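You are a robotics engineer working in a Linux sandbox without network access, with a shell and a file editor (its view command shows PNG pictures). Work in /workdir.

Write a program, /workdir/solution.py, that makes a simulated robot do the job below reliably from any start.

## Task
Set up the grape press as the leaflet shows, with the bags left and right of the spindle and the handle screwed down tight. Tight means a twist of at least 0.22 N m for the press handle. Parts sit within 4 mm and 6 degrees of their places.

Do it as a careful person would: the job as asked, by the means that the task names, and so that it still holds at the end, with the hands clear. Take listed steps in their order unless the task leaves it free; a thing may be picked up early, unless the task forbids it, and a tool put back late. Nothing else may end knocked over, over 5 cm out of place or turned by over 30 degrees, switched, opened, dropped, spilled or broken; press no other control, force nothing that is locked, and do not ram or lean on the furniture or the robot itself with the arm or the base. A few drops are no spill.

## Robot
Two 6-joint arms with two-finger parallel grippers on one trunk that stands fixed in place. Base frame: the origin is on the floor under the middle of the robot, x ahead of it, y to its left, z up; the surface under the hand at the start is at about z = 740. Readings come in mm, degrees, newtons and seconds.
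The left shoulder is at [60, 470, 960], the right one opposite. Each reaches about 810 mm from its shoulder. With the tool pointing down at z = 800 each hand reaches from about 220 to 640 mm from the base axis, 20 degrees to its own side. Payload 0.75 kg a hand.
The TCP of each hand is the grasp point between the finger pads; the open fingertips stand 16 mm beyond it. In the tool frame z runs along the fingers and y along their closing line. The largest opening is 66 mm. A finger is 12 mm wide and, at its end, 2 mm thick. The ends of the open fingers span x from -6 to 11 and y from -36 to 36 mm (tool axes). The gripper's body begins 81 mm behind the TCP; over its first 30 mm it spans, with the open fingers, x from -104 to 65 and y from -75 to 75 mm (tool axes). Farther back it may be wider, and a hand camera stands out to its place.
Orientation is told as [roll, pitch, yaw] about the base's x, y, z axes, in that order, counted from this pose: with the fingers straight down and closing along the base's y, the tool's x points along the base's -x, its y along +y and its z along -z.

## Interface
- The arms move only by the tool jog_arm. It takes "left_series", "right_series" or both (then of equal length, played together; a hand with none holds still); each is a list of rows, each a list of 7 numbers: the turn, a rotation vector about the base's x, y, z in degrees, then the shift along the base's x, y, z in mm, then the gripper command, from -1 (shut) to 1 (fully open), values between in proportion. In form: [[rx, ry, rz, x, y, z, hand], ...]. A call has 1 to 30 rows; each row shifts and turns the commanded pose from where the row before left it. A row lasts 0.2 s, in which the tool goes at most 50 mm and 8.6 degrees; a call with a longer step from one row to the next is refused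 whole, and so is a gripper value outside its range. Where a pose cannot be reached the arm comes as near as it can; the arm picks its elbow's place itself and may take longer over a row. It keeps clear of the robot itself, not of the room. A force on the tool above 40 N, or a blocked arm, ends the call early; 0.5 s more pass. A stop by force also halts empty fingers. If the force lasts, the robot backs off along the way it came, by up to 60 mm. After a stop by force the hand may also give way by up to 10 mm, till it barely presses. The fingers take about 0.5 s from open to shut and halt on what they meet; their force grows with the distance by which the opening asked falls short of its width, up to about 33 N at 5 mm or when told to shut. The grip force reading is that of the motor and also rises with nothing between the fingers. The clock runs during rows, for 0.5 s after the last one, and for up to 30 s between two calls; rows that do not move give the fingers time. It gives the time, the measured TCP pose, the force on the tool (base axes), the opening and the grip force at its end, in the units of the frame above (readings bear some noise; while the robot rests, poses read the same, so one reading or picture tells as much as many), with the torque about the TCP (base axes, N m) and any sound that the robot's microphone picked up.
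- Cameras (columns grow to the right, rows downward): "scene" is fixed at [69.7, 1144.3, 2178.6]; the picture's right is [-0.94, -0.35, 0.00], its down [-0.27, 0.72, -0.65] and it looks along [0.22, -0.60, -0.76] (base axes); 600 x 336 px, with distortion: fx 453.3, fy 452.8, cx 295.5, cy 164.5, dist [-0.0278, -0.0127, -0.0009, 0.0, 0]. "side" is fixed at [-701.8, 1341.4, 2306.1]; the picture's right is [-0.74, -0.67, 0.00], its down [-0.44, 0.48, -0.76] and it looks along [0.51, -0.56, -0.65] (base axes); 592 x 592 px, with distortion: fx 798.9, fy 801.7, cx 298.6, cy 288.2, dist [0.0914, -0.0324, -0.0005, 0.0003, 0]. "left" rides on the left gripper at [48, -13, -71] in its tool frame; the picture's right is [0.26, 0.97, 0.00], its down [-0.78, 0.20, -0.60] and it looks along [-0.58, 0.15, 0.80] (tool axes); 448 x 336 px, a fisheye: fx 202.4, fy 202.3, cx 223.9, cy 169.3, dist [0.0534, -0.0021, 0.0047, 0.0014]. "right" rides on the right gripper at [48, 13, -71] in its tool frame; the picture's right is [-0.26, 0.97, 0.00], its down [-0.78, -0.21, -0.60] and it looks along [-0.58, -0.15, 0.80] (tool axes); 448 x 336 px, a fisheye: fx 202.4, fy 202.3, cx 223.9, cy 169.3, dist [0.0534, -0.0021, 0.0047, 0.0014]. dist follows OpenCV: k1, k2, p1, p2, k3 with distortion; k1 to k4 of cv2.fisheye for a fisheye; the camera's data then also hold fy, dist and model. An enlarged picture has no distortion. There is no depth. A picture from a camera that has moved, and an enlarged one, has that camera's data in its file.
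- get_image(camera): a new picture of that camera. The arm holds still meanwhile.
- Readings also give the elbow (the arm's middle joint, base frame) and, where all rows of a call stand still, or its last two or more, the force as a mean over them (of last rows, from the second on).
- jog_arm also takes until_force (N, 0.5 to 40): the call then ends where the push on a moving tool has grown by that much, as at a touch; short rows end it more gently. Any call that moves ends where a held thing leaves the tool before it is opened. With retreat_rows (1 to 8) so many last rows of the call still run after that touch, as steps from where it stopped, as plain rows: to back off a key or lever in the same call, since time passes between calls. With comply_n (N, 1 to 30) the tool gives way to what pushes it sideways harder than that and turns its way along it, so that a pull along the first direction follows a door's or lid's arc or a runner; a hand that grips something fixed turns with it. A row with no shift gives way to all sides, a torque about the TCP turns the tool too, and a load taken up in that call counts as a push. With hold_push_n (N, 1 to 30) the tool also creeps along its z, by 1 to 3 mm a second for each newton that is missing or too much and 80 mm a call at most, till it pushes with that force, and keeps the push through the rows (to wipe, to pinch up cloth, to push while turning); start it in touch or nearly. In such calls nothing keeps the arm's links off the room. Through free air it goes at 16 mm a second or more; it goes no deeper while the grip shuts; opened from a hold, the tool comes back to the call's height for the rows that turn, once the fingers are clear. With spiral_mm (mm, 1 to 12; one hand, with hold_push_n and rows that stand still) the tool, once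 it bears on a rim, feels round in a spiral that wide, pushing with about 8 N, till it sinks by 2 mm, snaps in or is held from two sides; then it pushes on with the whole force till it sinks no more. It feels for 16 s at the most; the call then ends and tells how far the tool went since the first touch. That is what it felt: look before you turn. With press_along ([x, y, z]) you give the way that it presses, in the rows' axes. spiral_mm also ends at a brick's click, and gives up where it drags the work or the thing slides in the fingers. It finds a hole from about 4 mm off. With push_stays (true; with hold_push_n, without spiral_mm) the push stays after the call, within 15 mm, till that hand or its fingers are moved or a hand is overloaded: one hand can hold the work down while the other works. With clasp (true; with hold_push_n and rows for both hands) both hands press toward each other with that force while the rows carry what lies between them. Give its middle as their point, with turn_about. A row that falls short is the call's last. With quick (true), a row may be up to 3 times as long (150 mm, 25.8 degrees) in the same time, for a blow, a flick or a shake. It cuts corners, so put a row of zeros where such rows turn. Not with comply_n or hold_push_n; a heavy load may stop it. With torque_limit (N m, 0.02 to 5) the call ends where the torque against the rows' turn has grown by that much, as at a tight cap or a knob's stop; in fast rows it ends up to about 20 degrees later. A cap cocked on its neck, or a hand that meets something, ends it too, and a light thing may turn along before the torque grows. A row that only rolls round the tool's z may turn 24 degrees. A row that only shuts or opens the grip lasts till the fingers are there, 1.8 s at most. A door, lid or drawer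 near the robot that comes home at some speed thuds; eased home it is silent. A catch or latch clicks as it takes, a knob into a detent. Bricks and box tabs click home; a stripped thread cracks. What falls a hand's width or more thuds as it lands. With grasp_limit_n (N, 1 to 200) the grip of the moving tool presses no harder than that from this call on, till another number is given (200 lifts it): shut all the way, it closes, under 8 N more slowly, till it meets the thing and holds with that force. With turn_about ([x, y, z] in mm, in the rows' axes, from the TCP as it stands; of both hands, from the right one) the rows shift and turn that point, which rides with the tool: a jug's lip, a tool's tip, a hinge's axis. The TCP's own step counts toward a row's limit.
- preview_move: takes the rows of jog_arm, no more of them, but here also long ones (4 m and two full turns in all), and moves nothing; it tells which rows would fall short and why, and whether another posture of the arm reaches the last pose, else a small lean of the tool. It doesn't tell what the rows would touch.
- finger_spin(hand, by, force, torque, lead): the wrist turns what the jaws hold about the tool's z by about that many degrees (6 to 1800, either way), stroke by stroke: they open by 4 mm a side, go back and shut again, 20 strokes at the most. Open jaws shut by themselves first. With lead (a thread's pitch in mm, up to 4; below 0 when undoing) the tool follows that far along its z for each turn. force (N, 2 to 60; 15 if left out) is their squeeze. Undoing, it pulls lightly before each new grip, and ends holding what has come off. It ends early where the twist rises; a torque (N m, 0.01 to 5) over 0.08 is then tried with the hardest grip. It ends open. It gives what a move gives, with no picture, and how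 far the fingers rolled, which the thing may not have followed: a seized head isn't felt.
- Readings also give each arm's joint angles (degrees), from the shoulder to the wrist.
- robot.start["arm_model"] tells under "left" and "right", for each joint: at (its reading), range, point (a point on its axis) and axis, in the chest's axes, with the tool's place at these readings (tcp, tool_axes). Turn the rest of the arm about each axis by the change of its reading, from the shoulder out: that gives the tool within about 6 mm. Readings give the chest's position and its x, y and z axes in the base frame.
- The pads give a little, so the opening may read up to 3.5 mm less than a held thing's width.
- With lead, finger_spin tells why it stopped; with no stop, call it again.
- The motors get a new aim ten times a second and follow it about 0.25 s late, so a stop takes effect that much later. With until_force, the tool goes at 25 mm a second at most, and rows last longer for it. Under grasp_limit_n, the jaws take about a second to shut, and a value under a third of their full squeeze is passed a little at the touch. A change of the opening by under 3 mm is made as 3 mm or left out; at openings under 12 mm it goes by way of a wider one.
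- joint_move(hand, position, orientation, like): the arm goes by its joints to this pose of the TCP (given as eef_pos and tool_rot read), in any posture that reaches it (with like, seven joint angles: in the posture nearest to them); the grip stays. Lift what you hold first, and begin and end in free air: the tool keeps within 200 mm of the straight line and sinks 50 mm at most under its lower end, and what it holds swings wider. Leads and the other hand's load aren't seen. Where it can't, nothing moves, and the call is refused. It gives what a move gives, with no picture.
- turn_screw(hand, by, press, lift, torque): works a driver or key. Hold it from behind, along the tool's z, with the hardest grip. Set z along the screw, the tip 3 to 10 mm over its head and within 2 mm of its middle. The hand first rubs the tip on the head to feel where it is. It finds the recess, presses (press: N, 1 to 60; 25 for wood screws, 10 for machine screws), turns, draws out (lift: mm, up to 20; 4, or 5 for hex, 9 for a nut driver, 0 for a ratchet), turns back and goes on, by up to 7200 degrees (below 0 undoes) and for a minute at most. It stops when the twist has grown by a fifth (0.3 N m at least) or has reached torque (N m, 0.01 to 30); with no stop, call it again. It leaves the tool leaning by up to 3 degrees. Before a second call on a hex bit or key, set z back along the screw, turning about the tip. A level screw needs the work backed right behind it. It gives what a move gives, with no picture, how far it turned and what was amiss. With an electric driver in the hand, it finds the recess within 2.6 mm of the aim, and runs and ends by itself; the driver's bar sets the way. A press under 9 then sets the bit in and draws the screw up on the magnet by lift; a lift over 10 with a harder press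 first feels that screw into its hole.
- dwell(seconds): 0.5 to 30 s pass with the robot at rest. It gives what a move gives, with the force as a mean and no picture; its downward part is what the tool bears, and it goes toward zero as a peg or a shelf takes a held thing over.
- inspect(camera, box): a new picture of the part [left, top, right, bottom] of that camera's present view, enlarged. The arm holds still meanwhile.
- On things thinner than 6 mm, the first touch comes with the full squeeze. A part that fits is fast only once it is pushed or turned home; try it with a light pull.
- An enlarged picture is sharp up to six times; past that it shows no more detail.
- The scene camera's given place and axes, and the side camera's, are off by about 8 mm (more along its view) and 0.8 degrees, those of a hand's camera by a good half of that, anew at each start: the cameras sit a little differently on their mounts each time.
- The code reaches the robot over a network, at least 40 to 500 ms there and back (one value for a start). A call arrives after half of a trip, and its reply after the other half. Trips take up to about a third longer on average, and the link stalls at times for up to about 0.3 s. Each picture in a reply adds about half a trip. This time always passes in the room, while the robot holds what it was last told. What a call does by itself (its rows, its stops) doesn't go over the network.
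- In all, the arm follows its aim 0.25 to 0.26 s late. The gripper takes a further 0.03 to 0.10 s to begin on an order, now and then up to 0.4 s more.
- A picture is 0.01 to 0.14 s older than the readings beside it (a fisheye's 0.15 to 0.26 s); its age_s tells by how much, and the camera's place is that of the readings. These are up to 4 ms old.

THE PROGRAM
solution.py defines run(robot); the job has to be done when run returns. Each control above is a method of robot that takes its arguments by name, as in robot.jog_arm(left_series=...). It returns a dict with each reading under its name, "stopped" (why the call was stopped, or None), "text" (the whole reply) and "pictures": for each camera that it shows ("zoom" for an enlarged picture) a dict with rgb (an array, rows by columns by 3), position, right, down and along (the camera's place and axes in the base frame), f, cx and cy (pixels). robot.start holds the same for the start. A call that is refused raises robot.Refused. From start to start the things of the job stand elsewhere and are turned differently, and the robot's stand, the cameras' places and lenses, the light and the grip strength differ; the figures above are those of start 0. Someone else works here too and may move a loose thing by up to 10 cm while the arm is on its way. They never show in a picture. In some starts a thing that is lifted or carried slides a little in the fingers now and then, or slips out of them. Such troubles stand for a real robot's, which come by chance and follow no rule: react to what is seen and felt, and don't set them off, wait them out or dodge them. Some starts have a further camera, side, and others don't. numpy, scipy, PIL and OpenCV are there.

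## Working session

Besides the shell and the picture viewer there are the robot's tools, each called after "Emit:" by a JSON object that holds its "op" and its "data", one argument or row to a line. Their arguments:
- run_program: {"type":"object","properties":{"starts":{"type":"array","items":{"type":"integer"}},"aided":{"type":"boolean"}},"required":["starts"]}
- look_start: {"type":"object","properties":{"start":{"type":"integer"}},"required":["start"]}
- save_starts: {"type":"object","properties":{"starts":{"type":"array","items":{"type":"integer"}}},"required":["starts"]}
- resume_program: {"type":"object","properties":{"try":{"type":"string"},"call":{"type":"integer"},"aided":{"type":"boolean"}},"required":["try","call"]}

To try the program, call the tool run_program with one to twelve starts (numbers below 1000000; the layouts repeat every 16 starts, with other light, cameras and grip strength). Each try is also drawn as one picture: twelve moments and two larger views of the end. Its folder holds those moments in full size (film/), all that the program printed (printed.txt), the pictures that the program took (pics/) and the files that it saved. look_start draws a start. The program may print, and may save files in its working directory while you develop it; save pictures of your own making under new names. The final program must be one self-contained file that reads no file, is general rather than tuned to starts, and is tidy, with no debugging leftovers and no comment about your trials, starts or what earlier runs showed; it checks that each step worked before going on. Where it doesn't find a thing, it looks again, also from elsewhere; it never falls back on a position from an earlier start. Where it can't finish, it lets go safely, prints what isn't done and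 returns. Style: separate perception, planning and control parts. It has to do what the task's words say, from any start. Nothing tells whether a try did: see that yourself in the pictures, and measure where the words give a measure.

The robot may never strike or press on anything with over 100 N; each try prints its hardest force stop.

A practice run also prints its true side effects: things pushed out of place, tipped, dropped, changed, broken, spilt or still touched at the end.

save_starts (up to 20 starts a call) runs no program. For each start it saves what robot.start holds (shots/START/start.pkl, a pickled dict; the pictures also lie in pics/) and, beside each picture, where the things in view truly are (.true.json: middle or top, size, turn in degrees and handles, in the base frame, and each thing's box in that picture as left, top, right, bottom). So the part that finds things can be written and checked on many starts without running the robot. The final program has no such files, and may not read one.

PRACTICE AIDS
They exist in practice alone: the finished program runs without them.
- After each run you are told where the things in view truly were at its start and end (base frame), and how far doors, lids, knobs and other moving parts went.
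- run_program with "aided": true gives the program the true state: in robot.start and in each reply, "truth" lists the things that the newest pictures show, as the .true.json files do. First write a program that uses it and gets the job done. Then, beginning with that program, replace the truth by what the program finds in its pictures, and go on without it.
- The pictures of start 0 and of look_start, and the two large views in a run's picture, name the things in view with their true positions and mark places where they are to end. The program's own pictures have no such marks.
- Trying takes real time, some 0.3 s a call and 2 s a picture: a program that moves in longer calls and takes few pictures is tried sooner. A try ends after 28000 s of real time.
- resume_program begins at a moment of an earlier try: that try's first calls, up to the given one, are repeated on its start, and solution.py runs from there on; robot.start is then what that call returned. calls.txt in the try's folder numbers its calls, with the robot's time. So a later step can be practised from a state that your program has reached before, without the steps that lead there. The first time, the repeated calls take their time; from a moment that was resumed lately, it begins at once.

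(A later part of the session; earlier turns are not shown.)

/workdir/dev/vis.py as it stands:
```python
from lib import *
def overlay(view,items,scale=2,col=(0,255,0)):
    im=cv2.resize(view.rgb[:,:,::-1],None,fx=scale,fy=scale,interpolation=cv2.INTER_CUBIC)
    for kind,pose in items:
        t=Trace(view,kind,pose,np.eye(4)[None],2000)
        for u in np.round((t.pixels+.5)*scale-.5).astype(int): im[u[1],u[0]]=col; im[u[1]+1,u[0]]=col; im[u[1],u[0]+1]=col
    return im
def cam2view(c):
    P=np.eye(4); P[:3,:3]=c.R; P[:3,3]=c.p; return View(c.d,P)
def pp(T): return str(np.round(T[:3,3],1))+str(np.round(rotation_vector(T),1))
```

Emit:
{"op": "run_program", "data": {
  "starts": [96,97,99,101,102,103,104,105,107,108,110,111],
  "aided": true
}}

```text
start 96: the program ran to its end; ended at 2159 s after 1327 calls; force stops 0; side effects: none; picture: runs/040_start96/film.png
truly, at the start (base frame, mm): oak stave middle [365.0, 394.0, 803.0], turned -98.0 degrees; oak stave middle [359.0, 350.0, 803.0], turned -98.0 degrees; oak stave middle [353.0, 307.0, 803.0], turned -98.0 degrees; oak stave middle [346.0, 263.0, 803.0], turned -98.0 degrees; oak stave middle [444.0, 383.0, 803.0], turned -98.0 degrees; oak stave middle [438.0, 339.0, 803.0], turned -98.0 degrees; oak stave middle [432.0, 295.0, 803.0], turned -98.0 degrees; oak stave middle [426.0, 252.0, 803.0], turned -98.0 degrees; iron hoop middle [693.0, -330.0, 751.0], turned 89.0 degrees; grape bag middle [441.0, -168.0, 775.0], turned -67.0 degrees; grape bag middle [603.0, -175.0, 775.0], turned 83.0 degrees; pressing board middle [421.0, -392.0, 755.0], turned -180.0 degrees; spacer block middle [649.0, 244.0, 752.0], turned 40.0 degrees; spacer block middle [545.0, 233.0, 752.0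], turned -142.0 degrees; thrust washer middle [612.0, 401.0, 744.0], turned -2.0 degrees; press handle middle [329.0, -53.0, 753.0], turned -107.0 degrees
truly, at the end (base frame, mm): oak stave middle [577.0, 49.0, 837.0], turned 0.0 degrees; oak stave middle [443.0, 51.0, 837.0], turned 0.0 degrees; oak stave middle [510.0, 117.0, 837.0], turned 90.0 degrees; oak stave middle [510.0, -17.0, 837.0], turned 89.0 degrees; oak stave middle [463.0, 97.0, 837.0], turned 135.0 degrees; oak stave middle [463.0, 3.0, 837.0], turned -135.0 degrees; oak stave middle [557.0, 98.0, 837.0], turned -135.0 degrees; oak stave middle [557.0, 2.0, 837.0], turned -45.0 degrees; iron hoop middle [509.0, 50.0, 886.0], turned 135.0 degrees; grape bag middle [510.0, 82.0, 815.0], turned 89.0 degrees; grape bag middle [511.0, 18.0, 815.0], turned -90.0 degrees; pressing board middle [510.0, 49.0, 865.0], turned 133.0 degrees; spacer block middle [509.0, 50.0, 916.0], turned -9.0 degrees; spacer block middle [510.0, 49.0, 892.0], turned -103.0 degrees; thrust washer middle [509.0, 50.0, 932.0], turned 10.0 degrees; press handle middle [510.0, 50.0, 950.0], turned -73.0 degrees
The press is set up.
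wall 3198 cpu 216 MB 345 {'jog_arm': (691, 1989), 'joint_move': (4, 3), 'preview_move': (105, 74), 'dwell': (205, 268), 'get_image': (19, 29), 'inspect': (303,

start 97: the program ran to its end; ended at 2117 s after 1307 calls; force stops 0; side effects: none; picture: runs/040_start97/film.png
truly, at the start (base frame, mm): oak stave middle [392.0, 286.0, 803.0], turned -92.0 degrees; oak stave middle [390.0, 242.0, 803.0], turned -92.0 degrees; oak stave middle [389.0, 198.0, 803.0], turned -92.0 degrees; oak stave middle [387.0, 154.0, 803.0], turned -92.0 degrees; oak stave middle [471.0, 283.0, 803.0], turned -92.0 degrees; oak stave middle [470.0, 239.0, 803.0], turned -92.0 degrees; oak stave middle [469.0, 195.0, 803.0], turned -92.0 degrees; oak stave middle [467.0, 151.0, 803.0], turned -92.0 degrees; iron hoop middle [725.0, -402.0, 751.0], turned 172.0 degrees; grape bag middle [354.0, -190.0, 775.0], turned -178.0 degrees; grape bag middle [598.0, -249.0, 775.0], turned 102.0 degrees; pressing board middle [514.0, -387.0, 755.0], turned 119.0 degrees; spacer block middle [637.0, 177.0, 752.0], turned 138.0 degrees; spacer block middle [600.0, 324.0, 752.0], turned -142.0 degrees; thrust washer middle [403.0, 398.0, 744.0], turned 90.0 degrees; press handle middle [368.0, 7.0, 753.0], turned -105.0 degrees
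truly, at the end (base frame, mm): oak stave middle [560.0, 17.0, 837.0], turned 90.0 degrees; oak stave middle [513.0, -3.0, 837.0], turned 135.0 degrees; oak stave middle [608.0, -3.0, 837.0], turned -135.0 degrees; oak stave middle [627.0, -50.0, 837.0], turned 180.0 degrees; oak stave middle [493.0, -49.0, 837.0], turned 0.0 degrees; oak stave middle [513.0, -97.0, 837.0], turned -135.0 degrees; oak stave middle [560.0, -117.0, 837.0], turned 90.0 degrees; oak stave middle [607.0, -97.0, 837.0], turned 135.0 degrees; iron hoop middle [559.0, -49.0, 886.0], turned -135.0 degrees; grape bag middle [562.0, -19.0, 815.0], turned 89.0 degrees; grape bag middle [561.0, -80.0, 815.0], turned -90.0 degrees; pressing board middle [559.0, -50.0, 865.0], turned 90.0 degrees; spacer block middle [560.0, -49.0, 916.0], turned 108.0 degrees; spacer block middle [559.0, -50.0, 892.0], turned -129.0 degrees; thrust washer middle [560.0, -49.0, 932.0], turned 142.0 degrees; press handle middle [560.0, -50.0, 950.0], turned 167.0 degrees
The press is set up.
wall 3067 cpu 155 MB 342 {'jog_arm': (670, 1944), 'joint_move': (2, 2), 'preview_move': (102, 72), 'dwell': (205, 272), 'get_image': (18, 26), 'inspect': (310,

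start 99: the program ran to its end; ended at 738 s after 460 calls; force stops 0; side effects: gp stave1 is still touched; picture: runs/040_start99/film.png
truly, at the start (base frame, mm): oak stave middle [449.0, 324.0, 803.0], turned -110.0 degrees; oak stave middle [434.0, 283.0, 803.0], turned -110.0 degrees; oak stave middle [419.0, 242.0, 803.0], turned -110.0 degrees; oak stave middle [404.0, 200.0, 803.0], turned -110.0 degrees; oak stave middle [524.0, 297.0, 803.0], turned -110.0 degrees; oak stave middle [509.0, 256.0, 803.0], turned -110.0 degrees; oak stave middle [495.0, 215.0, 803.0], turned -110.0 degrees; oak stave middle [480.0, 173.0, 803.0], turned -110.0 degrees; iron hoop middle [613.0, -365.0, 751.0], turned 67.0 degrees; grape bag middle [407.0, -260.0, 775.0], turned 139.0 degrees; grape bag middle [617.0, -200.0, 775.0], turned -102.0 degrees; pressing board middle [419.0, -460.0, 755.0], turned 103.0 degrees; spacer block middle [636.0, 239.0, 752.0], turned -120.0 degrees; spacer block middle [426.0, 465.0, 752.0], turned -48.0 degrees; thrust washer middle [645.0, 379.0, 744.0], turned 27.0 degrees; press handle middle [375.0, -54.0, 753.0], turned 84.0 degrees
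truly, at the end (base frame, mm): oak stave middle [287.0, 447.0, 1071.0], turned -4.0 degrees; oak stave middle [434.0, 283.0, 803.0], turned -110.0 degrees; oak stave middle [419.0, 242.0, 803.0], turned -110.0 degrees; oak stave middle [404.0, 200.0, 803.0], turned -110.0 degrees; oak stave middle [524.0, 297.0, 803.0], turned -110.0 degrees; oak stave middle [509.0, 256.0, 803.0], turned -110.0 degrees; oak stave middle [495.0, 215.0, 803.0], turned -110.0 degrees; oak stave middle [480.0, 173.0, 803.0], turned -110.0 degrees; iron hoop middle [613.0, -365.0, 751.0], turned 67.0 degrees; grape bag middle [559.0, 29.0, 815.0], turned 90.0 degrees; grape bag middle [558.0, -32.0, 815.0], turned -90.0 degrees; pressing board middle [419.0, -460.0, 755.0], turned 103.0 degrees; spacer block middle [636.0, 239.0, 752.0], turned -120.0 degrees; spacer block middle [426.0, 465.0, 752.0], turned -48.0 degrees; thrust washer middle [645.0, 379.0, 744.0], turned 27.0 degrees; press handle middle [375.0, -54.0, 753.0], turned 84.0 degrees
   regain right 0 astray 1.3
wall 1093 cpu 103 MB 340 {'jog_arm': (181, 506), 'joint_move': (4, 5), 'preview_move': (73, 51), 'dwell': (92, 132), 'get_image': (31, 49), 'inspect': (79, 126)

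start 101: the program ran to its end; ended at 2075 s after 1314 calls; force stops 0; side effects: none; picture: runs/040_start101/film.png
truly, at the start (base frame, mm): oak stave middle [417.0, 341.0, 803.0], turned -95.0 degrees; oak stave middle [413.0, 297.0, 803.0], turned -95.0 degrees; oak stave middle [409.0, 253.0, 803.0], turned -95.0 degrees; oak stave middle [405.0, 209.0, 803.0], turned -95.0 degrees; oak stave middle [497.0, 333.0, 803.0], turned -95.0 degrees; oak stave middle [493.0, 289.0, 803.0], turned -95.0 degrees; oak stave middle [489.0, 245.0, 803.0], turned -95.0 degrees; oak stave middle [484.0, 202.0, 803.0], turned -95.0 degrees; iron hoop middle [734.0, -372.0, 751.0], turned -30.0 degrees; grape bag middle [432.0, -218.0, 775.0], turned 79.0 degrees; grape bag middle [570.0, -260.0, 775.0], turned 10.0 degrees; pressing board middle [502.0, -418.0, 755.0], turned -5.0 degrees; spacer block middle [652.0, 380.0, 752.0], turned -79.0 degrees; spacer block middle [618.0, 287.0, 752.0], turned 58.0 degrees; thrust washer middle [608.0, 105.0, 744.0], turned 112.0 degrees; press handle middle [359.0, -48.0, 753.0], turned -90.0 degrees
truly, at the end (base frame, mm): oak stave middle [560.0, 17.0, 837.0], turned 90.0 degrees; oak stave middle [513.0, -3.0, 837.0], turned 135.0 degrees; oak stave middle [608.0, -3.0, 837.0], turned -135.0 degrees; oak stave middle [627.0, -50.0, 837.0], turned 180.0 degrees; oak stave middle [493.0, -49.0, 837.0], turned 0.0 degrees; oak stave middle [513.0, -97.0, 837.0], turned -135.0 degrees; oak stave middle [560.0, -116.0, 838.0], turned 90.0 degrees; oak stave middle [607.0, -98.0, 837.0], turned -45.0 degrees; iron hoop middle [559.0, -50.0, 886.0], turned 0.0 degrees; grape bag middle [560.0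, -18.0, 815.0], turned 88.0 degrees; grape bag middle [561.0, -80.0, 815.0], turned -90.0 degrees; pressing board middle [560.0, -50.0, 865.0], turned -42.0 degrees; spacer block middle [559.0, -50.0, 892.0], turned -81.0 degrees; spacer block middle [560.0, -49.0, 916.0], turned 71.0 degrees; thrust washer middle [560.0, -49.0, 932.0], turned 133.0 degrees; press handle middle [560.0, -50.0, 950.0], turned -144.0 degrees
The press is set up.
wall 3144 cpu 121 MB 339 {'jog_arm': (666, 2037), 'joint_move': (6, 6), 'preview_move': (103, 75), 'dwell': (210, 306), 'get_image': (19, 29), 'inspect': (310,

start 102: the program ran to its end; ended at 2087 s after 1382 calls; force stops 0; side effects: none; picture: runs/040_start102/film.png
truly, at the start (base frame, mm): oak stave middle [399.0, 322.0, 803.0], turned -74.0 degrees; oak stave middle [411.0, 280.0, 803.0], turned -74.0 degrees; oak stave middle [423.0, 238.0, 803.0], turned -74.0 degrees; oak stave middle [436.0, 195.0, 803.0], turned -74.0 degrees; oak stave middle [476.0, 344.0, 803.0], turned -74.0 degrees; oak stave middle [488.0, 302.0, 803.0], turned -74.0 degrees; oak stave middle [500.0, 260.0, 803.0], turned -74.0 degrees; oak stave middle [512.0, 217.0, 803.0], turned -74.0 degrees; iron hoop middle [696.0, -322.0, 751.0], turned -169.0 degrees; grape bag middle [526.0, -248.0, 775.0], turned -157.0 degrees; grape bag middle [637.0, -156.0, 775.0], turned 91.0 degrees; pressing board middle [482.0, -430.0, 755.0], turned -108.0 degrees; spacer block middle [541.0, 442.0, 752.0], turned -177.0 degrees; spacer block middle [759.0, 335.0, 752.0], turned -153.0 degrees; thrust washer middle [657.0, 191.0, 744.0], turned -31.0 degrees; press handle middle [382.0, -64.0, 753.0], turned -100.0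 degrees
truly, at the end (base frame, mm): oak stave middle [492.0, 0.0, 837.0], turned 179.0 degrees; oak stave middle [513.0, 48.0, 837.0], turned 134.0 degrees; oak stave middle [560.0, 66.0, 837.0], turned 89.0 degrees; oak stave middle [607.0, 45.0, 837.0], turned -136.0 degrees; oak stave middle [625.0, -2.0, 838.0], turned -1.0 degrees; oak stave middle [510.0, -47.0, 837.0], turned -136.0 degrees; oak stave middle [557.0, -66.0, 838.0], turned 89.0 degrees; oak stave middle [605.0, -49.0, 837.0], turned 134.0 degrees; iron hoop middle [557.0, -1.0, 886.0], turned -135.0 degrees; grape bag middle [559.0, 32.0, 815.0], turned 90.0 degrees; grape bag middle [558.0, -29.0, 815.0], turned -91.0 degrees; pressing board middle [558.0, -1.0, 865.0], turned -126.0 degrees; spacer block middle [558.0, 0.0, 892.0], turned -137.0 degrees; spacer block middle [560.0, 0.0, 916.0], turned 160.0 degrees; thrust washer middle [559.0, 0.0, 932.0], turned -82.0 degrees; press handle middle [559.0, -1.0, 950.0], turned -176.0 degrees
The press is set up.
wall 3154 cpu 226 MB 343 {'jog_arm': (696, 1975), 'joint_move': (8, 6), 'preview_move': (111, 62), 'dwell': (224, 271), 'get_image': (21, 29), 'inspect': (322,

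start 103: the program ran to its end; ended at 2119 s after 1426 calls; force stops 0; side effects: none; picture: runs/040_start103/film.png
truly, at the start (base frame, mm): oak stave middle [421.0, 269.0, 803.0], turned -88.0 degrees; oak stave middle [423.0, 225.0, 803.0], turned -88.0 degrees; oak stave middle [424.0, 181.0, 803.0], turned -88.0 degrees; oak stave middle [425.0, 137.0, 803.0], turned -88.0 degrees; oak stave middle [501.0, 272.0, 803.0], turned -88.0 degrees; oak stave middle [503.0, 228.0, 803.0], turned -88.0 degrees; oak stave middle [504.0, 184.0, 803.0], turned -88.0 degrees; oak stave middle [505.0, 140.0, 803.0], turned -88.0 degrees; iron hoop middle [682.0, -533.0, 751.0], turned 8.0 degrees; grape bag middle [494.0, -293.0, 775.0], turned -168.0 degrees; grape bag middle [654.0, -280.0, 775.0], turned -63.0 degrees; pressing board middle [464.0, -514.0, 755.0], turned -111.0 degrees; spacer block middle [599.0, 67.0, 752.0], turned 81.0 degrees; spacer block middle [625.0, 176.0, 752.0], turned 4.0 degrees; thrust washer middle [371.0, 65.0, 744.0], turned 22.0 degrees; press handle middle [384.0, -218.0, 753.0], turned -79.0 degrees
truly, at the end (base frame, mm): oak stave middle [493.0, -100.0, 837.0], turned 0.0 degrees; oak stave middle [560.0, -33.0, 837.0], turned -90.0 degrees; oak stave middle [608.0, -52.0, 837.0], turned -135.0 degrees; oak stave middle [627.0, -100.0, 837.0], turned 180.0 degrees; oak stave middle [513.0, -52.0, 837.0], turned -45.0 degrees; oak stave middle [607.0, -147.0, 837.0], turned -45.0 degrees; oak stave middle [513.0, -147.0, 837.0], turned -135.0 degrees; oak stave middle [561.0, -165.0, 838.0], turned -90.0 degrees; iron hoop middle [560.0, -98.0, 886.0], turned 45.0 degrees; grape bag middle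 [560.0, -69.0, 815.0], turned 90.0 degrees; grape bag middle [560.0, -130.0, 815.0], turned -90.0 degrees; pressing board middle [559.0, -101.0, 865.0], turned -142.0 degrees; spacer block middle [559.0, -100.0, 916.0], turned 139.0 degrees; spacer block middle [559.0, -100.0, 892.0], turned 64.0 degrees; thrust washer middle [561.0, -100.0, 932.0], turned -42.0 degrees; press handle middle [560.0, -100.0, 950.0], turned -176.0 degrees
The press is set up.
wall 3065 cpu 132 MB 341 {'jog_arm': (750, 2014), 'joint_move': (2, 2), 'preview_move': (109, 68), 'dwell': (217, 271), 'get_image': (18, 25), 'inspect': (330,

start 104: the program ran to its end; ended at 1764 s after 1295 calls; force stops 0; side effects: none; picture: runs/040_start104/film.png
truly, at the start (base frame, mm): oak stave middle [477.0, 205.0, 803.0], turned -91.0 degrees; oak stave middle [476.0, 161.0, 803.0], turned -91.0 degrees; oak stave middle [476.0, 117.0, 803.0], turned -91.0 degrees; oak stave middle [475.0, 73.0, 803.0], turned -91.0 degrees; oak stave middle [557.0, 204.0, 803.0], turned -91.0 degrees; oak stave middle [556.0, 160.0, 803.0], turned -91.0 degrees; oak stave middle [556.0, 116.0, 803.0], turned -91.0 degrees; oak stave middle [555.0, 72.0, 803.0], turned -91.0 degrees; iron hoop middle [630.0, -452.0, 751.0], turned -138.0 degrees; grape bag middle [349.0, -374.0, 775.0], turned 174.0 degrees; grape bag middle [508.0, -252.0, 775.0], turned -86.0 degrees; pressing board middle [398.0, -540.0, 755.0], turned -15.0 degrees; spacer block middle [690.0, 223.0, 752.0], turned -59.0 degrees; spacer block middle [592.0, 390.0, 752.0], turned -40.0 degrees; thrust washer middle [543.0, 310.0, 744.0], turned -38.0 degrees; press handle middle [320.0, -57.0, 753.0], turned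 -79.0 degrees
truly, at the end (base frame, mm): oak stave middle [510.0, -33.0, 837.0], turned -90.0 degrees; oak stave middle [510.0, -167.0, 837.0], turned 90.0 degrees; oak stave middle [558.0, -147.0, 837.0], turned 135.0 degrees; oak stave middle [577.0, -100.0, 837.0], turned 0.0 degrees; oak stave middle [443.0, -100.0, 837.0], turned -180.0 degrees; oak stave middle [463.0, -52.0, 837.0], turned -45.0 degrees; oak stave middle [464.0, -146.0, 838.0], turned -135.0 degrees; oak stave middle [557.0, -53.0, 837.0], turned -135.0 degrees; iron hoop middle [510.0, -100.0, 886.0], turned -89.0 degrees; grape bag middle [510.0, -68.0, 815.0], turned 90.0 degrees; grape bag middle [509.0, -133.0, 815.0], turned -91.0 degrees; pressing board middle [510.0, -101.0, 865.0], turned -63.0 degrees; spacer block middle [510.0, -99.0, 916.0], turned -73.0 degrees; spacer block middle [510.0, -99.0, 892.0], turned -131.0 degrees; thrust washer middle [510.0, -99.0, 932.0], turned -40.0 degrees; press handle middle [510.0, -100.0, 950.0], turned -161.0 degrees
The press is set up.
wall 2675 cpu 132 MB 343 {'jog_arm': (665, 1721), 'joint_move': (2, 1), 'preview_move': (102, 54), 'dwell': (202, 230), 'get_image': (18, 25), 'inspect': (306,

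start 105: the program ran to its end; ended at 2115 s after 1480 calls; force stops 0; side effects: none; picture: runs/040_start105/film.png
truly, at the start (base frame, mm): oak stave middle [338.0, 201.0, 803.0], turned -91.0 degrees; oak stave middle [337.0, 157.0, 803.0], turned -91.0 degrees; oak stave middle [335.0, 113.0, 803.0], turned -91.0 degrees; oak stave middle [334.0, 69.0, 803.0], turned -91.0 degrees; oak stave middle [418.0, 199.0, 803.0], turned -91.0 degrees; oak stave middle [417.0, 155.0, 803.0], turned -91.0 degrees; oak stave middle [415.0, 111.0, 803.0], turned -91.0 degrees; oak stave middle [414.0, 67.0, 803.0], turned -91.0 degrees; iron hoop middle [612.0, -571.0, 751.0], turned -156.0 degrees; grape bag middle [433.0, -377.0, 775.0], turned 127.0 degrees; grape bag middle [545.0, -377.0, 775.0], turned -16.0 degrees; pressing board middle [406.0, -519.0, 755.0], turned -78.0 degrees; spacer block middle [625.0, 249.0, 752.0], turned 61.0 degrees; spacer block middle [400.0, 281.0, 752.0], turned -90.0 degrees; thrust washer middle [559.0, 107.0, 744.0], turned -54.0 degrees; press handle middle [311.0, -102.0, 753.0], turned 99.0 degrees
truly, at the end (base frame, mm): oak stave middle [445.0, -150.0, 838.0], turned 0.0 degrees; oak stave middle [510.0, -217.0, 838.0], turned -90.0 degrees; oak stave middle [557.0, -103.0, 837.0], turned -135.0 degrees; oak stave middle [577.0, -150.0, 837.0], turned 0.0 degrees; oak stave middle [463.0, -103.0, 837.0], turned -45.0 degrees; oak stave middle [463.0, -197.0, 838.0], turned -135.0 degrees; oak stave middle [510.0, -83.0, 837.0], turned -90.0 degrees; oak stave middle [557.0, -197.0, 837.0], turned -45.0 degrees; iron hoop middle [511.0, -148.0, 886.0], turned -135.0 degrees; grape bag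 middle [510.0, -121.0, 815.0], turned 88.0 degrees; grape bag middle [510.0, -183.0, 815.0], turned -90.0 degrees; pressing board middle [509.0, -151.0, 865.0], turned 178.0 degrees; spacer block middle [510.0, -149.0, 916.0], turned 12.0 degrees; spacer block middle [509.0, -151.0, 892.0], turned -166.0 degrees; thrust washer middle [509.0, -149.0, 932.0], turned -151.0 degrees; press handle middle [510.0, -150.0, 950.0], turned 5.0 degrees
The press is set up.
wall 3219 cpu 137 MB 329 {'jog_arm': (756, 2112), 'joint_move': (4, 3), 'preview_move': (122, 69), 'dwell': (232, 298), 'get_image': (19, 27), 'inspect': (347,

start 107: the program ran to its end; ended at 1884 s after 1360 calls; force stops 0; side effects: none; picture: runs/040_start107/film.png
truly, at the start (base frame, mm): oak stave middle [458.0, 336.0, 803.0], turned -103.0 degrees; oak stave middle [448.0, 293.0, 803.0], turned -103.0 degrees; oak stave middle [439.0, 250.0, 803.0], turned -103.0 degrees; oak stave middle [429.0, 207.0, 803.0], turned -103.0 degrees; oak stave middle [536.0, 318.0, 803.0], turned -103.0 degrees; oak stave middle [526.0, 275.0, 803.0], turned -103.0 degrees; oak stave middle [517.0, 232.0, 803.0], turned -103.0 degrees; oak stave middle [507.0, 190.0, 803.0], turned -103.0 degrees; iron hoop middle [732.0, -394.0, 751.0], turned -68.0 degrees; grape bag middle [421.0, -222.0, 775.0], turned 90.0 degrees; grape bag middle [595.0, -192.0, 775.0], turned -117.0 degrees; pressing board middle [528.0, -367.0, 755.0], turned -76.0 degrees; spacer block middle [760.0, 366.0, 752.0], turned 76.0 degrees; spacer block middle [701.0, 229.0, 752.0], turned 100.0 degrees; thrust washer middle [627.0, 241.0, 744.0], turned -61.0 degrees; press handle middle [352.0, 26.0,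 753.0], turned -83.0 degrees
truly, at the end (base frame, mm): oak stave middle [626.0, -2.0, 837.0], turned -1.0 degrees; oak stave middle [604.0, -49.0, 837.0], turned -46.0 degrees; oak stave middle [557.0, -67.0, 837.0], turned -91.0 degrees; oak stave middle [560.0, 66.0, 837.0], turned 89.0 degrees; oak stave middle [492.0, 0.0, 837.0], turned 179.0 degrees; oak stave middle [512.0, 47.0, 837.0], turned 134.0 degrees; oak stave middle [511.0, -47.0, 837.0], turned -136.0 degrees; oak stave middle [607.0, 45.0, 837.0], turned -136.0 degrees; iron hoop middle [559.0, 0.0, 886.0], turned -46.0 degrees; grape bag middle [559.0, 29.0, 815.0], turned 87.0 degrees; grape bag middle [558.0, -32.0, 815.0], turned -91.0 degrees; pressing board middle [558.0, -1.0, 865.0], turned -114.0 degrees; spacer block middle [559.0, 0.0, 916.0], turned 87.0 degrees; spacer block middle [558.0, 0.0, 892.0], turned 67.0 degrees; thrust washer middle [558.0, 0.0, 932.0], turned -121.0 degrees; press handle middle [559.0, -1.0, 950.0], turned -165.0 degrees
The press is set up.
wall 3021 cpu 165 MB 343 {'jog_arm': (691, 1960), 'joint_move': (7, 4), 'preview_move': (108, 63), 'dwell': (218, 265), 'get_image': (20, 28), 'inspect': (316,

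start 108: the program ran to its end; ended at 1476 s after 1159 calls; force stops 0; side effects: none; picture: runs/040_start108/film.png
truly, at the start (base frame, mm): oak stave middle [353.0, 163.0, 803.0], turned -93.0 degrees; oak stave middle [350.0, 119.0, 803.0], turned -93.0 degrees; oak stave middle [348.0, 75.0, 803.0], turned -93.0 degrees; oak stave middle [345.0, 31.0, 803.0], turned -93.0 degrees; oak stave middle [432.0, 159.0, 803.0], turned -93.0 degrees; oak stave middle [430.0, 115.0, 803.0], turned -93.0 degrees; oak stave middle [428.0, 71.0, 803.0], turned -93.0 degrees; oak stave middle [425.0, 27.0, 803.0], turned -93.0 degrees; iron hoop middle [574.0, -584.0, 751.0], turned -22.0 degrees; grape bag middle [443.0, -300.0, 775.0], turned -85.0 degrees; grape bag middle [528.0, -400.0, 775.0], turned 79.0 degrees; pressing board middle [370.0, -534.0, 755.0], turned -161.0 degrees; spacer block middle [642.0, 243.0, 752.0], turned 17.0 degrees; spacer block middle [560.0, 205.0, 752.0], turned 50.0 degrees; thrust washer middle [592.0, 92.0, 744.0], turned -56.0 degrees; press handle middle [320.0, -175.0, 753.0], turned 83.0 degrees
truly, at the end (base frame, mm): oak stave middle [443.0, -150.0, 837.0], turned -180.0 degrees; oak stave middle [510.0, -217.0, 837.0], turned -90.0 degrees; oak stave middle [557.0, -103.0, 837.0], turned -135.0 degrees; oak stave middle [577.0, -150.0, 837.0], turned 0.0 degrees; oak stave middle [463.0, -102.0, 837.0], turned -45.0 degrees; oak stave middle [464.0, -196.0, 838.0], turned -135.0 degrees; oak stave middle [510.0, -83.0, 837.0], turned -90.0 degrees; oak stave middle [558.0, -198.0, 837.0], turned -45.0 degrees; iron hoop middle [510.0, -151.0, 886.0], turned 90.0 degrees; grape bag middle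 [510.0, -120.0, 815.0], turned 89.0 degrees; grape bag middle [510.0, -181.0, 815.0], turned -90.0 degrees; pressing board middle [509.0, -151.0, 865.0], turned 63.0 degrees; spacer block middle [511.0, -149.0, 916.0], turned 31.0 degrees; spacer block middle [510.0, -151.0, 892.0], turned 102.0 degrees; thrust washer middle [510.0, -149.0, 932.0], turned -41.0 degrees; press handle middle [389.0, -184.0, 753.0], turned 83.0 degrees
   sync right [ 0.  -0.   0.  -0.   0.1  0.3]
wall 2090 cpu 96 MB 326 {'jog_arm': (581, 1324), 'joint_move': (5, 4), 'preview_move': (103, 49), 'dwell': (187, 205), 'get_image': (19, 26), 'inspect': (264, 3

start 110: the program ran to its end; ended at 2155 s after 1315 calls; force stops 0; side effects: none; picture: runs/040_start110/film.png
truly, at the start (base frame, mm): oak stave middle [328.0, 401.0, 803.0], turned -86.0 degrees; oak stave middle [331.0, 357.0, 803.0], turned -86.0 degrees; oak stave middle [334.0, 313.0, 803.0], turned -86.0 degrees; oak stave middle [337.0, 270.0, 803.0], turned -86.0 degrees; oak stave middle [408.0, 407.0, 803.0], turned -86.0 degrees; oak stave middle [411.0, 363.0, 803.0], turned -86.0 degrees; oak stave middle [414.0, 319.0, 803.0], turned -86.0 degrees; oak stave middle [417.0, 275.0, 803.0], turned -86.0 degrees; iron hoop middle [562.0, -320.0, 751.0], turned -180.0 degrees; grape bag middle [391.0, -96.0, 775.0], turned 89.0 degrees; grape bag middle [607.0, -132.0, 775.0], turned 32.0 degrees; pressing board middle [358.0, -321.0, 755.0], turned 95.0 degrees; spacer block middle [554.0, 400.0, 752.0], turned 15.0 degrees; spacer block middle [557.0, 238.0, 752.0], turned 168.0 degrees; thrust washer middle [652.0, 334.0, 744.0], turned 50.0 degrees; press handle middle [332.0, 57.0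, 753.0], turned -88.0 degrees
truly, at the end (base frame, mm): oak stave middle [444.0, 50.0, 837.0], turned 0.0 degrees; oak stave middle [510.0, -17.0, 837.0], turned 90.0 degrees; oak stave middle [463.0, 98.0, 837.0], turned 135.0 degrees; oak stave middle [510.0, 117.0, 837.0], turned 90.0 degrees; oak stave middle [577.0, 50.0, 837.0], turned 0.0 degrees; oak stave middle [463.0, 3.0, 837.0], turned -135.0 degrees; oak stave middle [557.0, 98.0, 837.0], turned -135.0 degrees; oak stave middle [557.0, 3.0, 837.0], turned -45.0 degrees; iron hoop middle [511.0, 51.0, 886.0], turned 180.0 degrees; grape bag middle [509.0, 81.0, 815.0], turned 90.0 degrees; grape bag middle [512.0, 20.0, 815.0], turned -89.0 degrees; pressing board middle [510.0, 49.0, 865.0], turned 26.0 degrees; spacer block middle [511.0, 51.0, 892.0], turned -82.0 degrees; spacer block middle [509.0, 50.0, 916.0], turned -168.0 degrees; thrust washer middle [510.0, 50.0, 932.0], turned 29.0 degrees; press handle middle [510.0, 50.0, 950.0], turned -104.0 degrees
The press is set up.
wall 3278 cpu 184 MB 331 {'jog_arm': (672, 2024), 'joint_move': (6, 6), 'preview_move': (104, 82), 'dwell': (208, 312), 'get_image': (19, 29), 'inspect': (306,

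start 111: the program ran to its end; ended at 2283 s after 1454 calls; force stops 0; side effects: none; picture: runs/040_start111/film.png
truly, at the start (base frame, mm): oak stave middle [488.0, 219.0, 803.0], turned -86.0 degrees; oak stave middle [491.0, 175.0, 803.0], turned -86.0 degrees; oak stave middle [494.0, 131.0, 803.0], turned -86.0 degrees; oak stave middle [497.0, 87.0, 803.0], turned -86.0 degrees; oak stave middle [568.0, 224.0, 803.0], turned -86.0 degrees; oak stave middle [571.0, 180.0, 803.0], turned -86.0 degrees; oak stave middle [574.0, 136.0, 803.0], turned -86.0 degrees; oak stave middle [577.0, 92.0, 803.0], turned -86.0 degrees; iron hoop middle [726.0, -470.0, 751.0], turned 20.0 degrees; grape bag middle [442.0, -331.0, 775.0], turned -130.0 degrees; grape bag middle [658.0, -293.0, 775.0], turned -139.0 degrees; pressing board middle [468.0, -482.0, 755.0], turned -132.0 degrees; spacer block middle [444.0, 318.0, 752.0], turned 116.0 degrees; spacer block middle [675.0, 371.0, 752.0], turned -12.0 degrees; thrust washer middle [744.0, 246.0, 744.0], turned 151.0 degrees; press handle middle [332.0, -139.0, 753.0], turned -123.0 degrees
truly, at the end (base frame, mm): oak stave middle [513.0, -147.0, 837.0], turned -135.0 degrees; oak stave middle [560.0, -33.0, 837.0], turned -90.0 degrees; oak stave middle [608.0, -53.0, 837.0], turned -135.0 degrees; oak stave middle [627.0, -100.0, 837.0], turned 180.0 degrees; oak stave middle [513.0, -52.0, 837.0], turned -45.0 degrees; oak stave middle [607.0, -147.0, 837.0], turned -46.0 degrees; oak stave middle [493.0, -99.0, 837.0], turned 180.0 degrees; oak stave middle [560.0, -165.0, 838.0], turned 90.0 degrees; iron hoop middle [560.0, -98.0, 886.0], turned 44.0 degrees; grape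 bag middle [561.0, -68.0, 815.0], turned 90.0 degrees; grape bag middle [561.0, -130.0, 815.0], turned -91.0 degrees; pressing board middle [559.0, -100.0, 865.0], turned -163.0 degrees; spacer block middle [559.0, -100.0, 892.0], turned 107.0 degrees; spacer block middle [559.0, -99.0, 916.0], turned 28.0 degrees; thrust washer middle [560.0, -100.0, 932.0], turned 87.0 degrees; press handle middle [560.0, -100.0, 950.0], turned -11.0 degrees
The press is set up.
wall 3221 cpu 142 MB 343 {'jog_arm': (766, 2080), 'joint_move': (2, 2), 'preview_move': (111, 75), 'dwell': (221, 292), 'get_image': (18, 27), 'inspect': (336,
```

```bash
cd /workdir; for s in 96 97 99 101 102 103 104 105 107 108 110 111; do echo "== $s"; grep -E "Trouble|PREVIEW|STOPPED|SYNC|Not done|Error|SOUND|tight|not put" runs/040_start$s/log.txt | cut -c1-220 | head -30; done
```

```text
== 96
Trouble: the bag is not where it was.
The handle is tight: it took a twist of 0.41 N m.
== 97
The handle is tight: it took a twist of 0.62 N m.
== 99
Trouble: the stave is not where it was.
Not done: the stave is not to be found standing on the table. Still to do: stave, stave, stave, stave, stave, stave, stave, hoop, board, spacer, spacer, washer, handle, tightening the handle.
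== 101
Trouble: the left hand is held up by something.
   STOPPED 958 stopped in row 5 (left hand): the held thing left the tool; the commanded pose is now the measured one
Trouble: the left arm stopped in row 5 (left hand): the held thing left the tool; the commanded pose is now the measured one.
The handle is tight: it took a twist of 0.48 N m.
== 102
   STOPPED 281 stopped in row 5 (right hand): the held thing left the tool; the commanded pose is now the measured one
Trouble: the right arm stopped in row 5 (right hand): the held thing left the tool; the commanded pose is now the measured one.
   STOPPED 907 stopped in row 5 (right hand): the held thing left the tool; the commanded pose is now the measured one
Trouble: the right arm stopped in row 5 (right hand): the held thing left the tool; the commanded pose is now the measured one.
Trouble: the board is not where it was.
The handle is tight: it took a twist of 0.52 N m.
== 103
The handle is tight: it took a twist of 0.61 N m.
== 104
The handle is tight: it took a twist of 0.54 N m.
== 105
Trouble: the bag is not where it was.
The handle is tight: it took a twist of 0.57 N m.
== 107
   STOPPED 194 stopped in row 5 (right hand): the held thing left the tool; the commanded pose is now the measured one
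Trouble: the right arm stopped in row 5 (right hand): the held thing left the tool; the commanded pose is now the measured one.
Trouble: the stave is not where it was.
   STOPPED 1333 stopped in row 2 (left hand): the held thing left the tool; the commanded pose is now the measured one
Trouble: the left arm stopped in row 2 (left hand): the held thing left the tool; the commanded pose is now the measured one.
The handle is tight: it took a twist of 0.46 N m.
== 108
   STOPPED 1136 stopped in row 5 (right hand): the held thing left the tool; the commanded pose is now the measured one
Trouble: the right arm stopped in row 5 (right hand): the held thing left the tool; the commanded pose is now the measured one.
Not done: no hand can bring the handle to its place. Still to do: handle, tightening the handle.
== 110
Trouble: the stave has slid in the fingers.
   STOPPED 894 stopped in row 8 (right hand): the held thing left the tool; the commanded pose is now the measured one
Trouble: the right arm stopped in row 8 (right hand): the held thing left the tool; the commanded pose is now the measured one.
The handle is tight: it took a twist of 0.47 N m.
== 111
The handle is tight: it took a twist of 0.62 N m.
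```

```bash
cd /workdir; awk '/^== 2/,0' runs/040_start99/log.txt | cut -c1-200 | head -90; echo ......; awk '/^== 15/,0' runs/040_start108/log.txt | cut -c1-200 | head -40
```

```text
== 2
stave call 330 left tilt 75 w 42 drop 10 cost 4.9 True
   close stave share 0.98 n 119 d [-0.8 -0.7 -1.7] [-0.1  0.1 -0. ] err [-4.1  1.6 -1.2  0. ] doubt [0.2 0.3 1.9 0.5 0.1 0.1]
   close stave share 0.99 n 112 d [-0.5 -0.1  0.1] [-0.1  0.1 -0. ] err [-4.5  1.6 -1.2  0. ] doubt [0.1 0.3 1.5 0.4 0.1 0.1]
   at grasp [-0.2 -0.4  0. ]
   shut 40.9 for 42 [-0.3 -0.4 -0.2]
   anchor left share 0.66 n 44 d [2.5 0.2 0.4] [-0.1 -0.  -0. ] err None doubt [0.1 0.1 0.1 0.2 0.2 0.4]
   anchor right share 0.91 n 409 d [ 0.4 -0.2  0. ] [ 0.1 -0.  -0. ] err None doubt [0.1 0.1 0.1 0.1 0.4 0.3]
   held stave share 0.95 n 246 d [ 2.7  0.8 -1.7] [ 0.6 -3.   1. ] err [-3.3  1.8  0.3  3. ] doubt [0.2 0.1 0.2 0.4 0.4 0.3]
   down 39 [-0.9  0.6 39.6]
   down 27 [-1.2  0.7 22. ]
   anchor left share 0.69 n 53 d [ 2.3  0.1 -0.4] [-0.1  0.  -0. ] err None doubt [0.1 0.1 0.1 0.3 0.2 0.6]
   anchor right share 0.85 n 268 d [ 0.7 -0.2 -0.1] [ 0.1 -0.  -0.1] err None doubt [0.1 0.1 0.1 0.1 0.4 0.3]
   held stave share 0.90 n 237 d [-0.   0.3  0.1] [ 0.2 -0.   0.1] err [-3.7  2.3  0.1  0. ] doubt [0.2 0.1 0.2 0.5 0.4 0.3]
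   peck IN  [-1.  -2.6  2.8] [-0.5  0.2 -4.5]
   down 11 [ 0.4 -0.  11.8]
   let go at [-0.2  0.2 11.8]
   anchor left share 0.70 n 51 d [ 2.2  0.5 -0.1] [-0.  0. -0.] err None doubt [0.1 0.1 0.1 0.3 0.2 0.9]
   anchor right share 0.84 n 275 d [ 0.3 -0.5 -0. ] [ 0.1 -0.  -0. ] err None doubt [0.1 0.1 0.1 0.1 0.4 0.3]
   placed stave share 0.99 n 148 d [-0.  -0.1 -0.3] [-0.1 -0.1 -0.5] err [-3.7  2.6  0.2  0. ] doubt [0.3 0.1 0.2 0.3 0.4 1. ]
   miss 0.3 0.6
The stave sits 0.3 mm and 0.6 degrees from its place.
checkpoint done2 call 380 time 622.8
== 3
stave call 380 left tilt 30 w 10 drop 0 cost 0.8 False
   close stave share 0.29 n 58 d [-5.1  1.3  0.4] [-0.1 -0.1  0.3] err [-8.4  3.1  0.9  0. ] doubt [0.4 0.2 0.5 0.2 0.5 1. ]
Trouble: the stave is not where it was.
   regain left 0 astray 2.2
   regain right 0 astray 6.7
   sync right [ 0.1 -0.2 -0.1  0.4  0.3  1. ]
   sync left [-0.  -0.   0.   0.  -0.   0.3]
Not done: the stave is not to be found standing on the table. Still to do: stave, stave, stave, stave, stave, stave, stave, hoop, board, spacer, spacer, washer, handle, tightening the handle.
   regain left 0 astray 1.4
   regain right 0 astray 1.3
wall 1093 cpu 103 MB 340 {'jog_arm': (181, 506), 'joint_move': (4, 5), 'preview_move': (73, 51), 'dwell': (92, 132), 'get_image': (31, 49), 'inspect': (79, 126)}
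......
== 15
handle call 1121 right tilt 15 w 34 drop 0 cost 0.3 True
   close handle share 0.81 n 317 d [ 0.  -0.9 -1.6] [-0.  -0.   0.1] err [ 1.8 -0.8 -1.6  0. ] doubt [0.4 0.3 0.1 0.1 0.1 0.4]
   close handle share 0.78 n 309 d [-0.1  0.  -0.2] [ 0.1 -0.   0. ] err [ 1.7 -0.7 -1.8  0. ] doubt [0.4 0.3 0.1 0.1 0.1 0.3]
   at grasp [ 0.9 -0.6 -0. ]
   shut 32.0 for 34 [ 1.2 -0.2 -0.2]
   STOPPED 1136 stopped in row 5 (right hand): the held thing left the tool; the commanded pose is now the measured one
Trouble: the right arm stopped in row 5 (right hand): the held thing left the tool; the commanded pose is now the measured one.
   regain left 0 astray 2.3
   regain right 0 astray 8.6
   sync left [ 0.1  0.1 -0.1  0.1 -0.3  0. ]
   sync right [ 0.  -0.   0.   0.3  0.2 -1.4]
   again handle share 0.64 n 213 d [ 67.5 -11.2  -0. ] [ -0.    0.  176.1] err None doubt [0.  0.  0.5 0.3 0.3 0. ]
Not done: no hand can bring the handle to its place. Still to do: handle, tightening the handle.
   regain left 0 astray 1.1
   regain right 0 astray 2.8
   sync right [ 0.  -0.   0.  -0.   0.1  0.3]
wall 2090 cpu 96 MB 326 {'jog_arm': (581, 1324), 'joint_move': (5, 4), 'preview_move': (103, 49), 'dwell': (187, 205), 'get_image': (19, 26), 'inspect': (264, 340)}
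```

View /workdir/runs/040_start99/film.png

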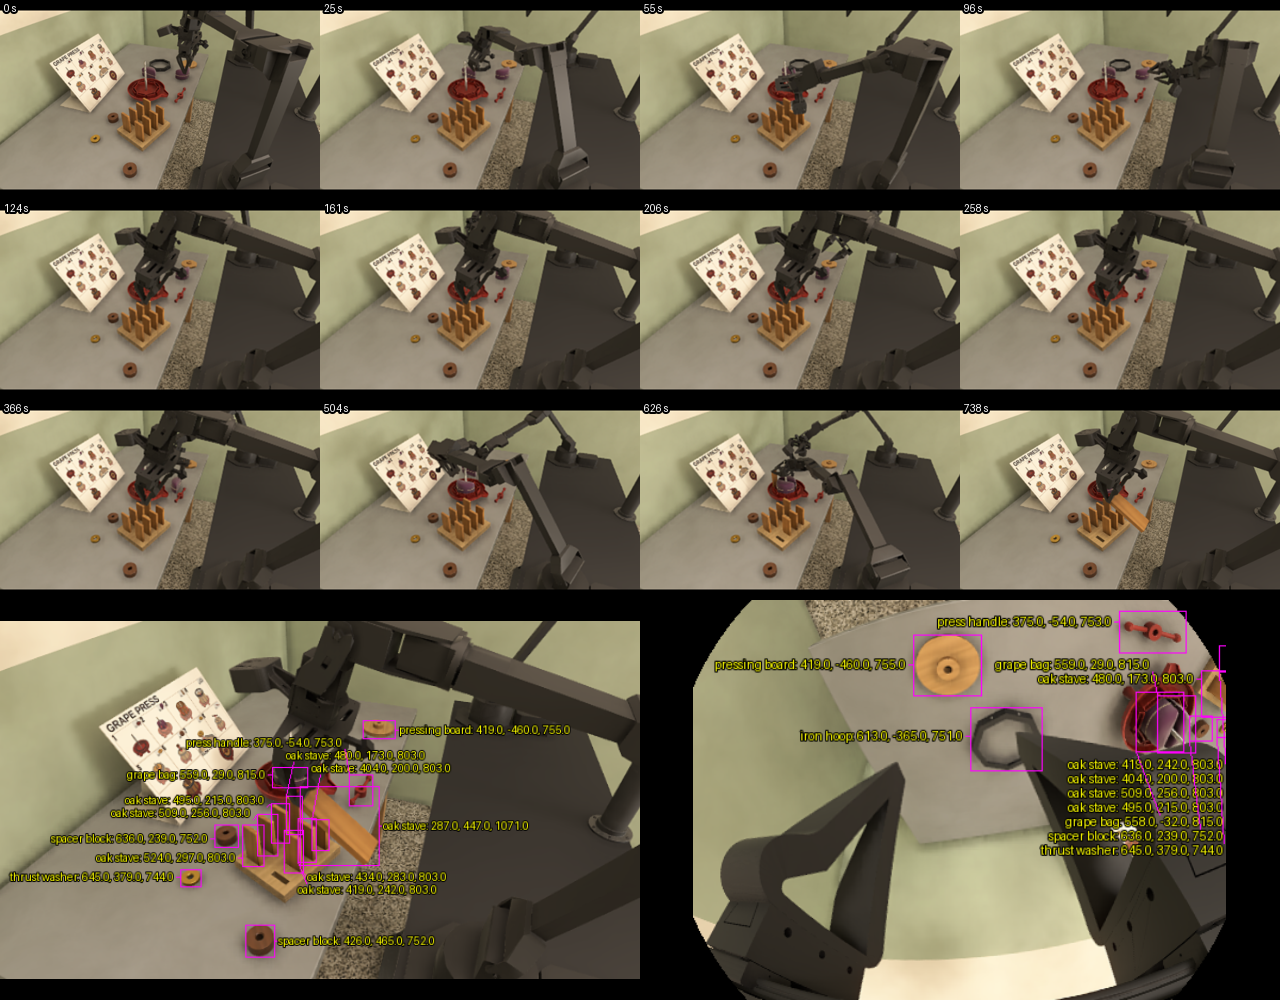

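```bash
cd /workdir; ls runs/040_start99/pics | tail -42 | tr '\n' ' '; echo; ls runs/040_start108/pics | tail -8 | tr '\n' ' '; echo; sed -n 368,392p runs/040_start99/calls.txt | cut -c1-260; cat dev/look.py | head -40
```

```text
406_zoom.json 406_zoom.png 408_zoom.json 408_zoom.png 409_zoom.json 409_zoom.png 419_zoom.json 419_zoom.png 420_zoom.json 420_zoom.png 422_zoom.json 422_zoom.png 423_zoom.json 423_zoom.png 430_zoom.json 430_zoom.png 444_left.json 444_left.png 449_left.json 449_left.png 455_right.json 455_right.png 461_left.json 461_left.png 465_left.json 465_left.png 469_left.json 469_left.png 474_left.json 474_left.png 478_left.json 478_left.png 484_right.json 484_right.png 488_right.json 488_right.png 492_right.json 492_right.png 496_right.json 496_right.png 500_right.json 500_right.png 
986_zoom.json 986_zoom.png 987_zoom.json 987_zoom.png 994_zoom.json 994_zoom.png 995_zoom.json 995_zoom.png 
368 611.1 s jog_arm
369 612.5 s jog_arm
370 613.6 s jog_arm
371 614.8 s jog_arm
372 615.9 s jog_arm
373 617.5 s jog_arm
374 619.4 s jog_arm
375 620.7 s dwell
376 621.0 s inspect
377 621.4 s inspect
378 622.8 s dwell
379 623.0 s inspect
380 623.4 s inspect
381 626.4 s jog_arm
382 626.8 s preview_move
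383 633.5 s jog_arm
384 635.1 s jog_arm
385 636.3 s dwell
386 636.5 s inspect
387 638.5 s dwell
388 639.5 s jog_arm
389 641.2 s dwell
390 642.2 s jog_arm
391 643.4 s jog_arm
392 644.4 s joint_move
"""look.py RUN calls(list) kindname x y z yaw : montage of views with an overlay"""
import sys; sys.path.insert(0,'/workdir/dev')
from vis import *; import harness as H; from mont import mont
import lib
run=sys.argv[1]; V=H.views(run,set(eval(sys.argv[2])))
items=[(getattr(lib,sys.argv[3]),shift(*map(float,sys.argv[4:7]))@turn(2,float(sys.argv[7])))] if len(sys.argv)>3 else []
for d in V: print(d['n'],d['hand'],d['readings'].round(),d['view'].doubt)
mont([overlay(d['view'],items,1) for d in V],'/workdir/view/a.png',3,420)
```

```bash
cd /workdir; cat /tmp/g.py; python3 /tmp/g.py 040_start99 368 386; python3 dev/look.py 040_start99 "[376,377,379,380,386]"
```

```text
import sys; sys.path.insert(0,'/workdir/dev')
from lib import *; import pickle
np.set_printoptions(suppress=True,linewidth=220)
G=pickle.load(open(f'/workdir/runs/{sys.argv[1]}/glides.pk','rb'))
for g in G:
    if int(sys.argv[2])<=g['n']<=int(sys.argv[3]): print(g['n'],g['hand'][0],int(g['fine']),'want',g['want'].round(1),'got-want',(g['got']-g['want']).round(1)[1:3],'aim-read',(g['aim']-g['readings']).round(1)[1:3],'read',g['readings'].round(1)[1:3],'miss',g['miss'].round(1),'F',np.round(g['force']))
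368 l 1 want [ 51.7  65.6  35.6 -75.2  49.6  90. ] got-want [0.  0.1] aim-read [ 0.1 -2.9] read [65.8 35.3] miss [-1.7 -1.  -1.6] F [-8.  6.  1.]
369 l 1 want [ 51.7  65.7  35.5 -75.2  49.7  90. ] got-want [ 0.1 -0.1] aim-read [-0.  -2.7] read [65.9 35.1] miss [-1.  -2.6 -0.7] F [-6.  8.  0.]
370 l 1 want [ 51.6  65.8  36.2 -75.9  49.3  91.1] got-want [0.1 0.5] aim-read [-0.2 -2.5] read [66.  36.3] miss [-0.5  0.2 -3.5] F [ 6. -9. -0.]
371 l 1 want [ 51.6  65.9  37.5 -77.2  48.7  93.1] got-want [ 0.  -0.8] aim-read [-0.2 -1.2] read [66.1 36.4] miss [ 0.6 -0.7  4.4] F [ 1. -4.  2.]
372 l 1 want [ 51.6  65.9  37.4 -77.2  48.7  93. ] got-want [ 0.1 -0.2] aim-read [-0.3 -1.3] read [66.2 36.9] miss [ 0.4 -0.   0.5] F [ 1. -4.  2.]
374 l 0 want [ 51.6  63.9  37.4 -75.3  48.9  90. ] got-want [1.1 0.3] aim-read [-2.3 -2.4] read [65.1 37.3] miss [ -0.8   1.8 -16.8] F [-0. -2. -7.]
376 left [ 51.  65.  37. -72.  49.  89.] None
377 left [ 51.  65.  37. -72.  49.  89.] [0.52277896 0.41394777 1.35602541]
379 right [ 9. 45. 76. 91. 68. 57.] None
380 right [ 9. 45. 76. 91. 68. 57.] [0.2909365  0.66559567 0.56512917]
386 left [ 24.  39.  66.   6. 103.   4.] None
```

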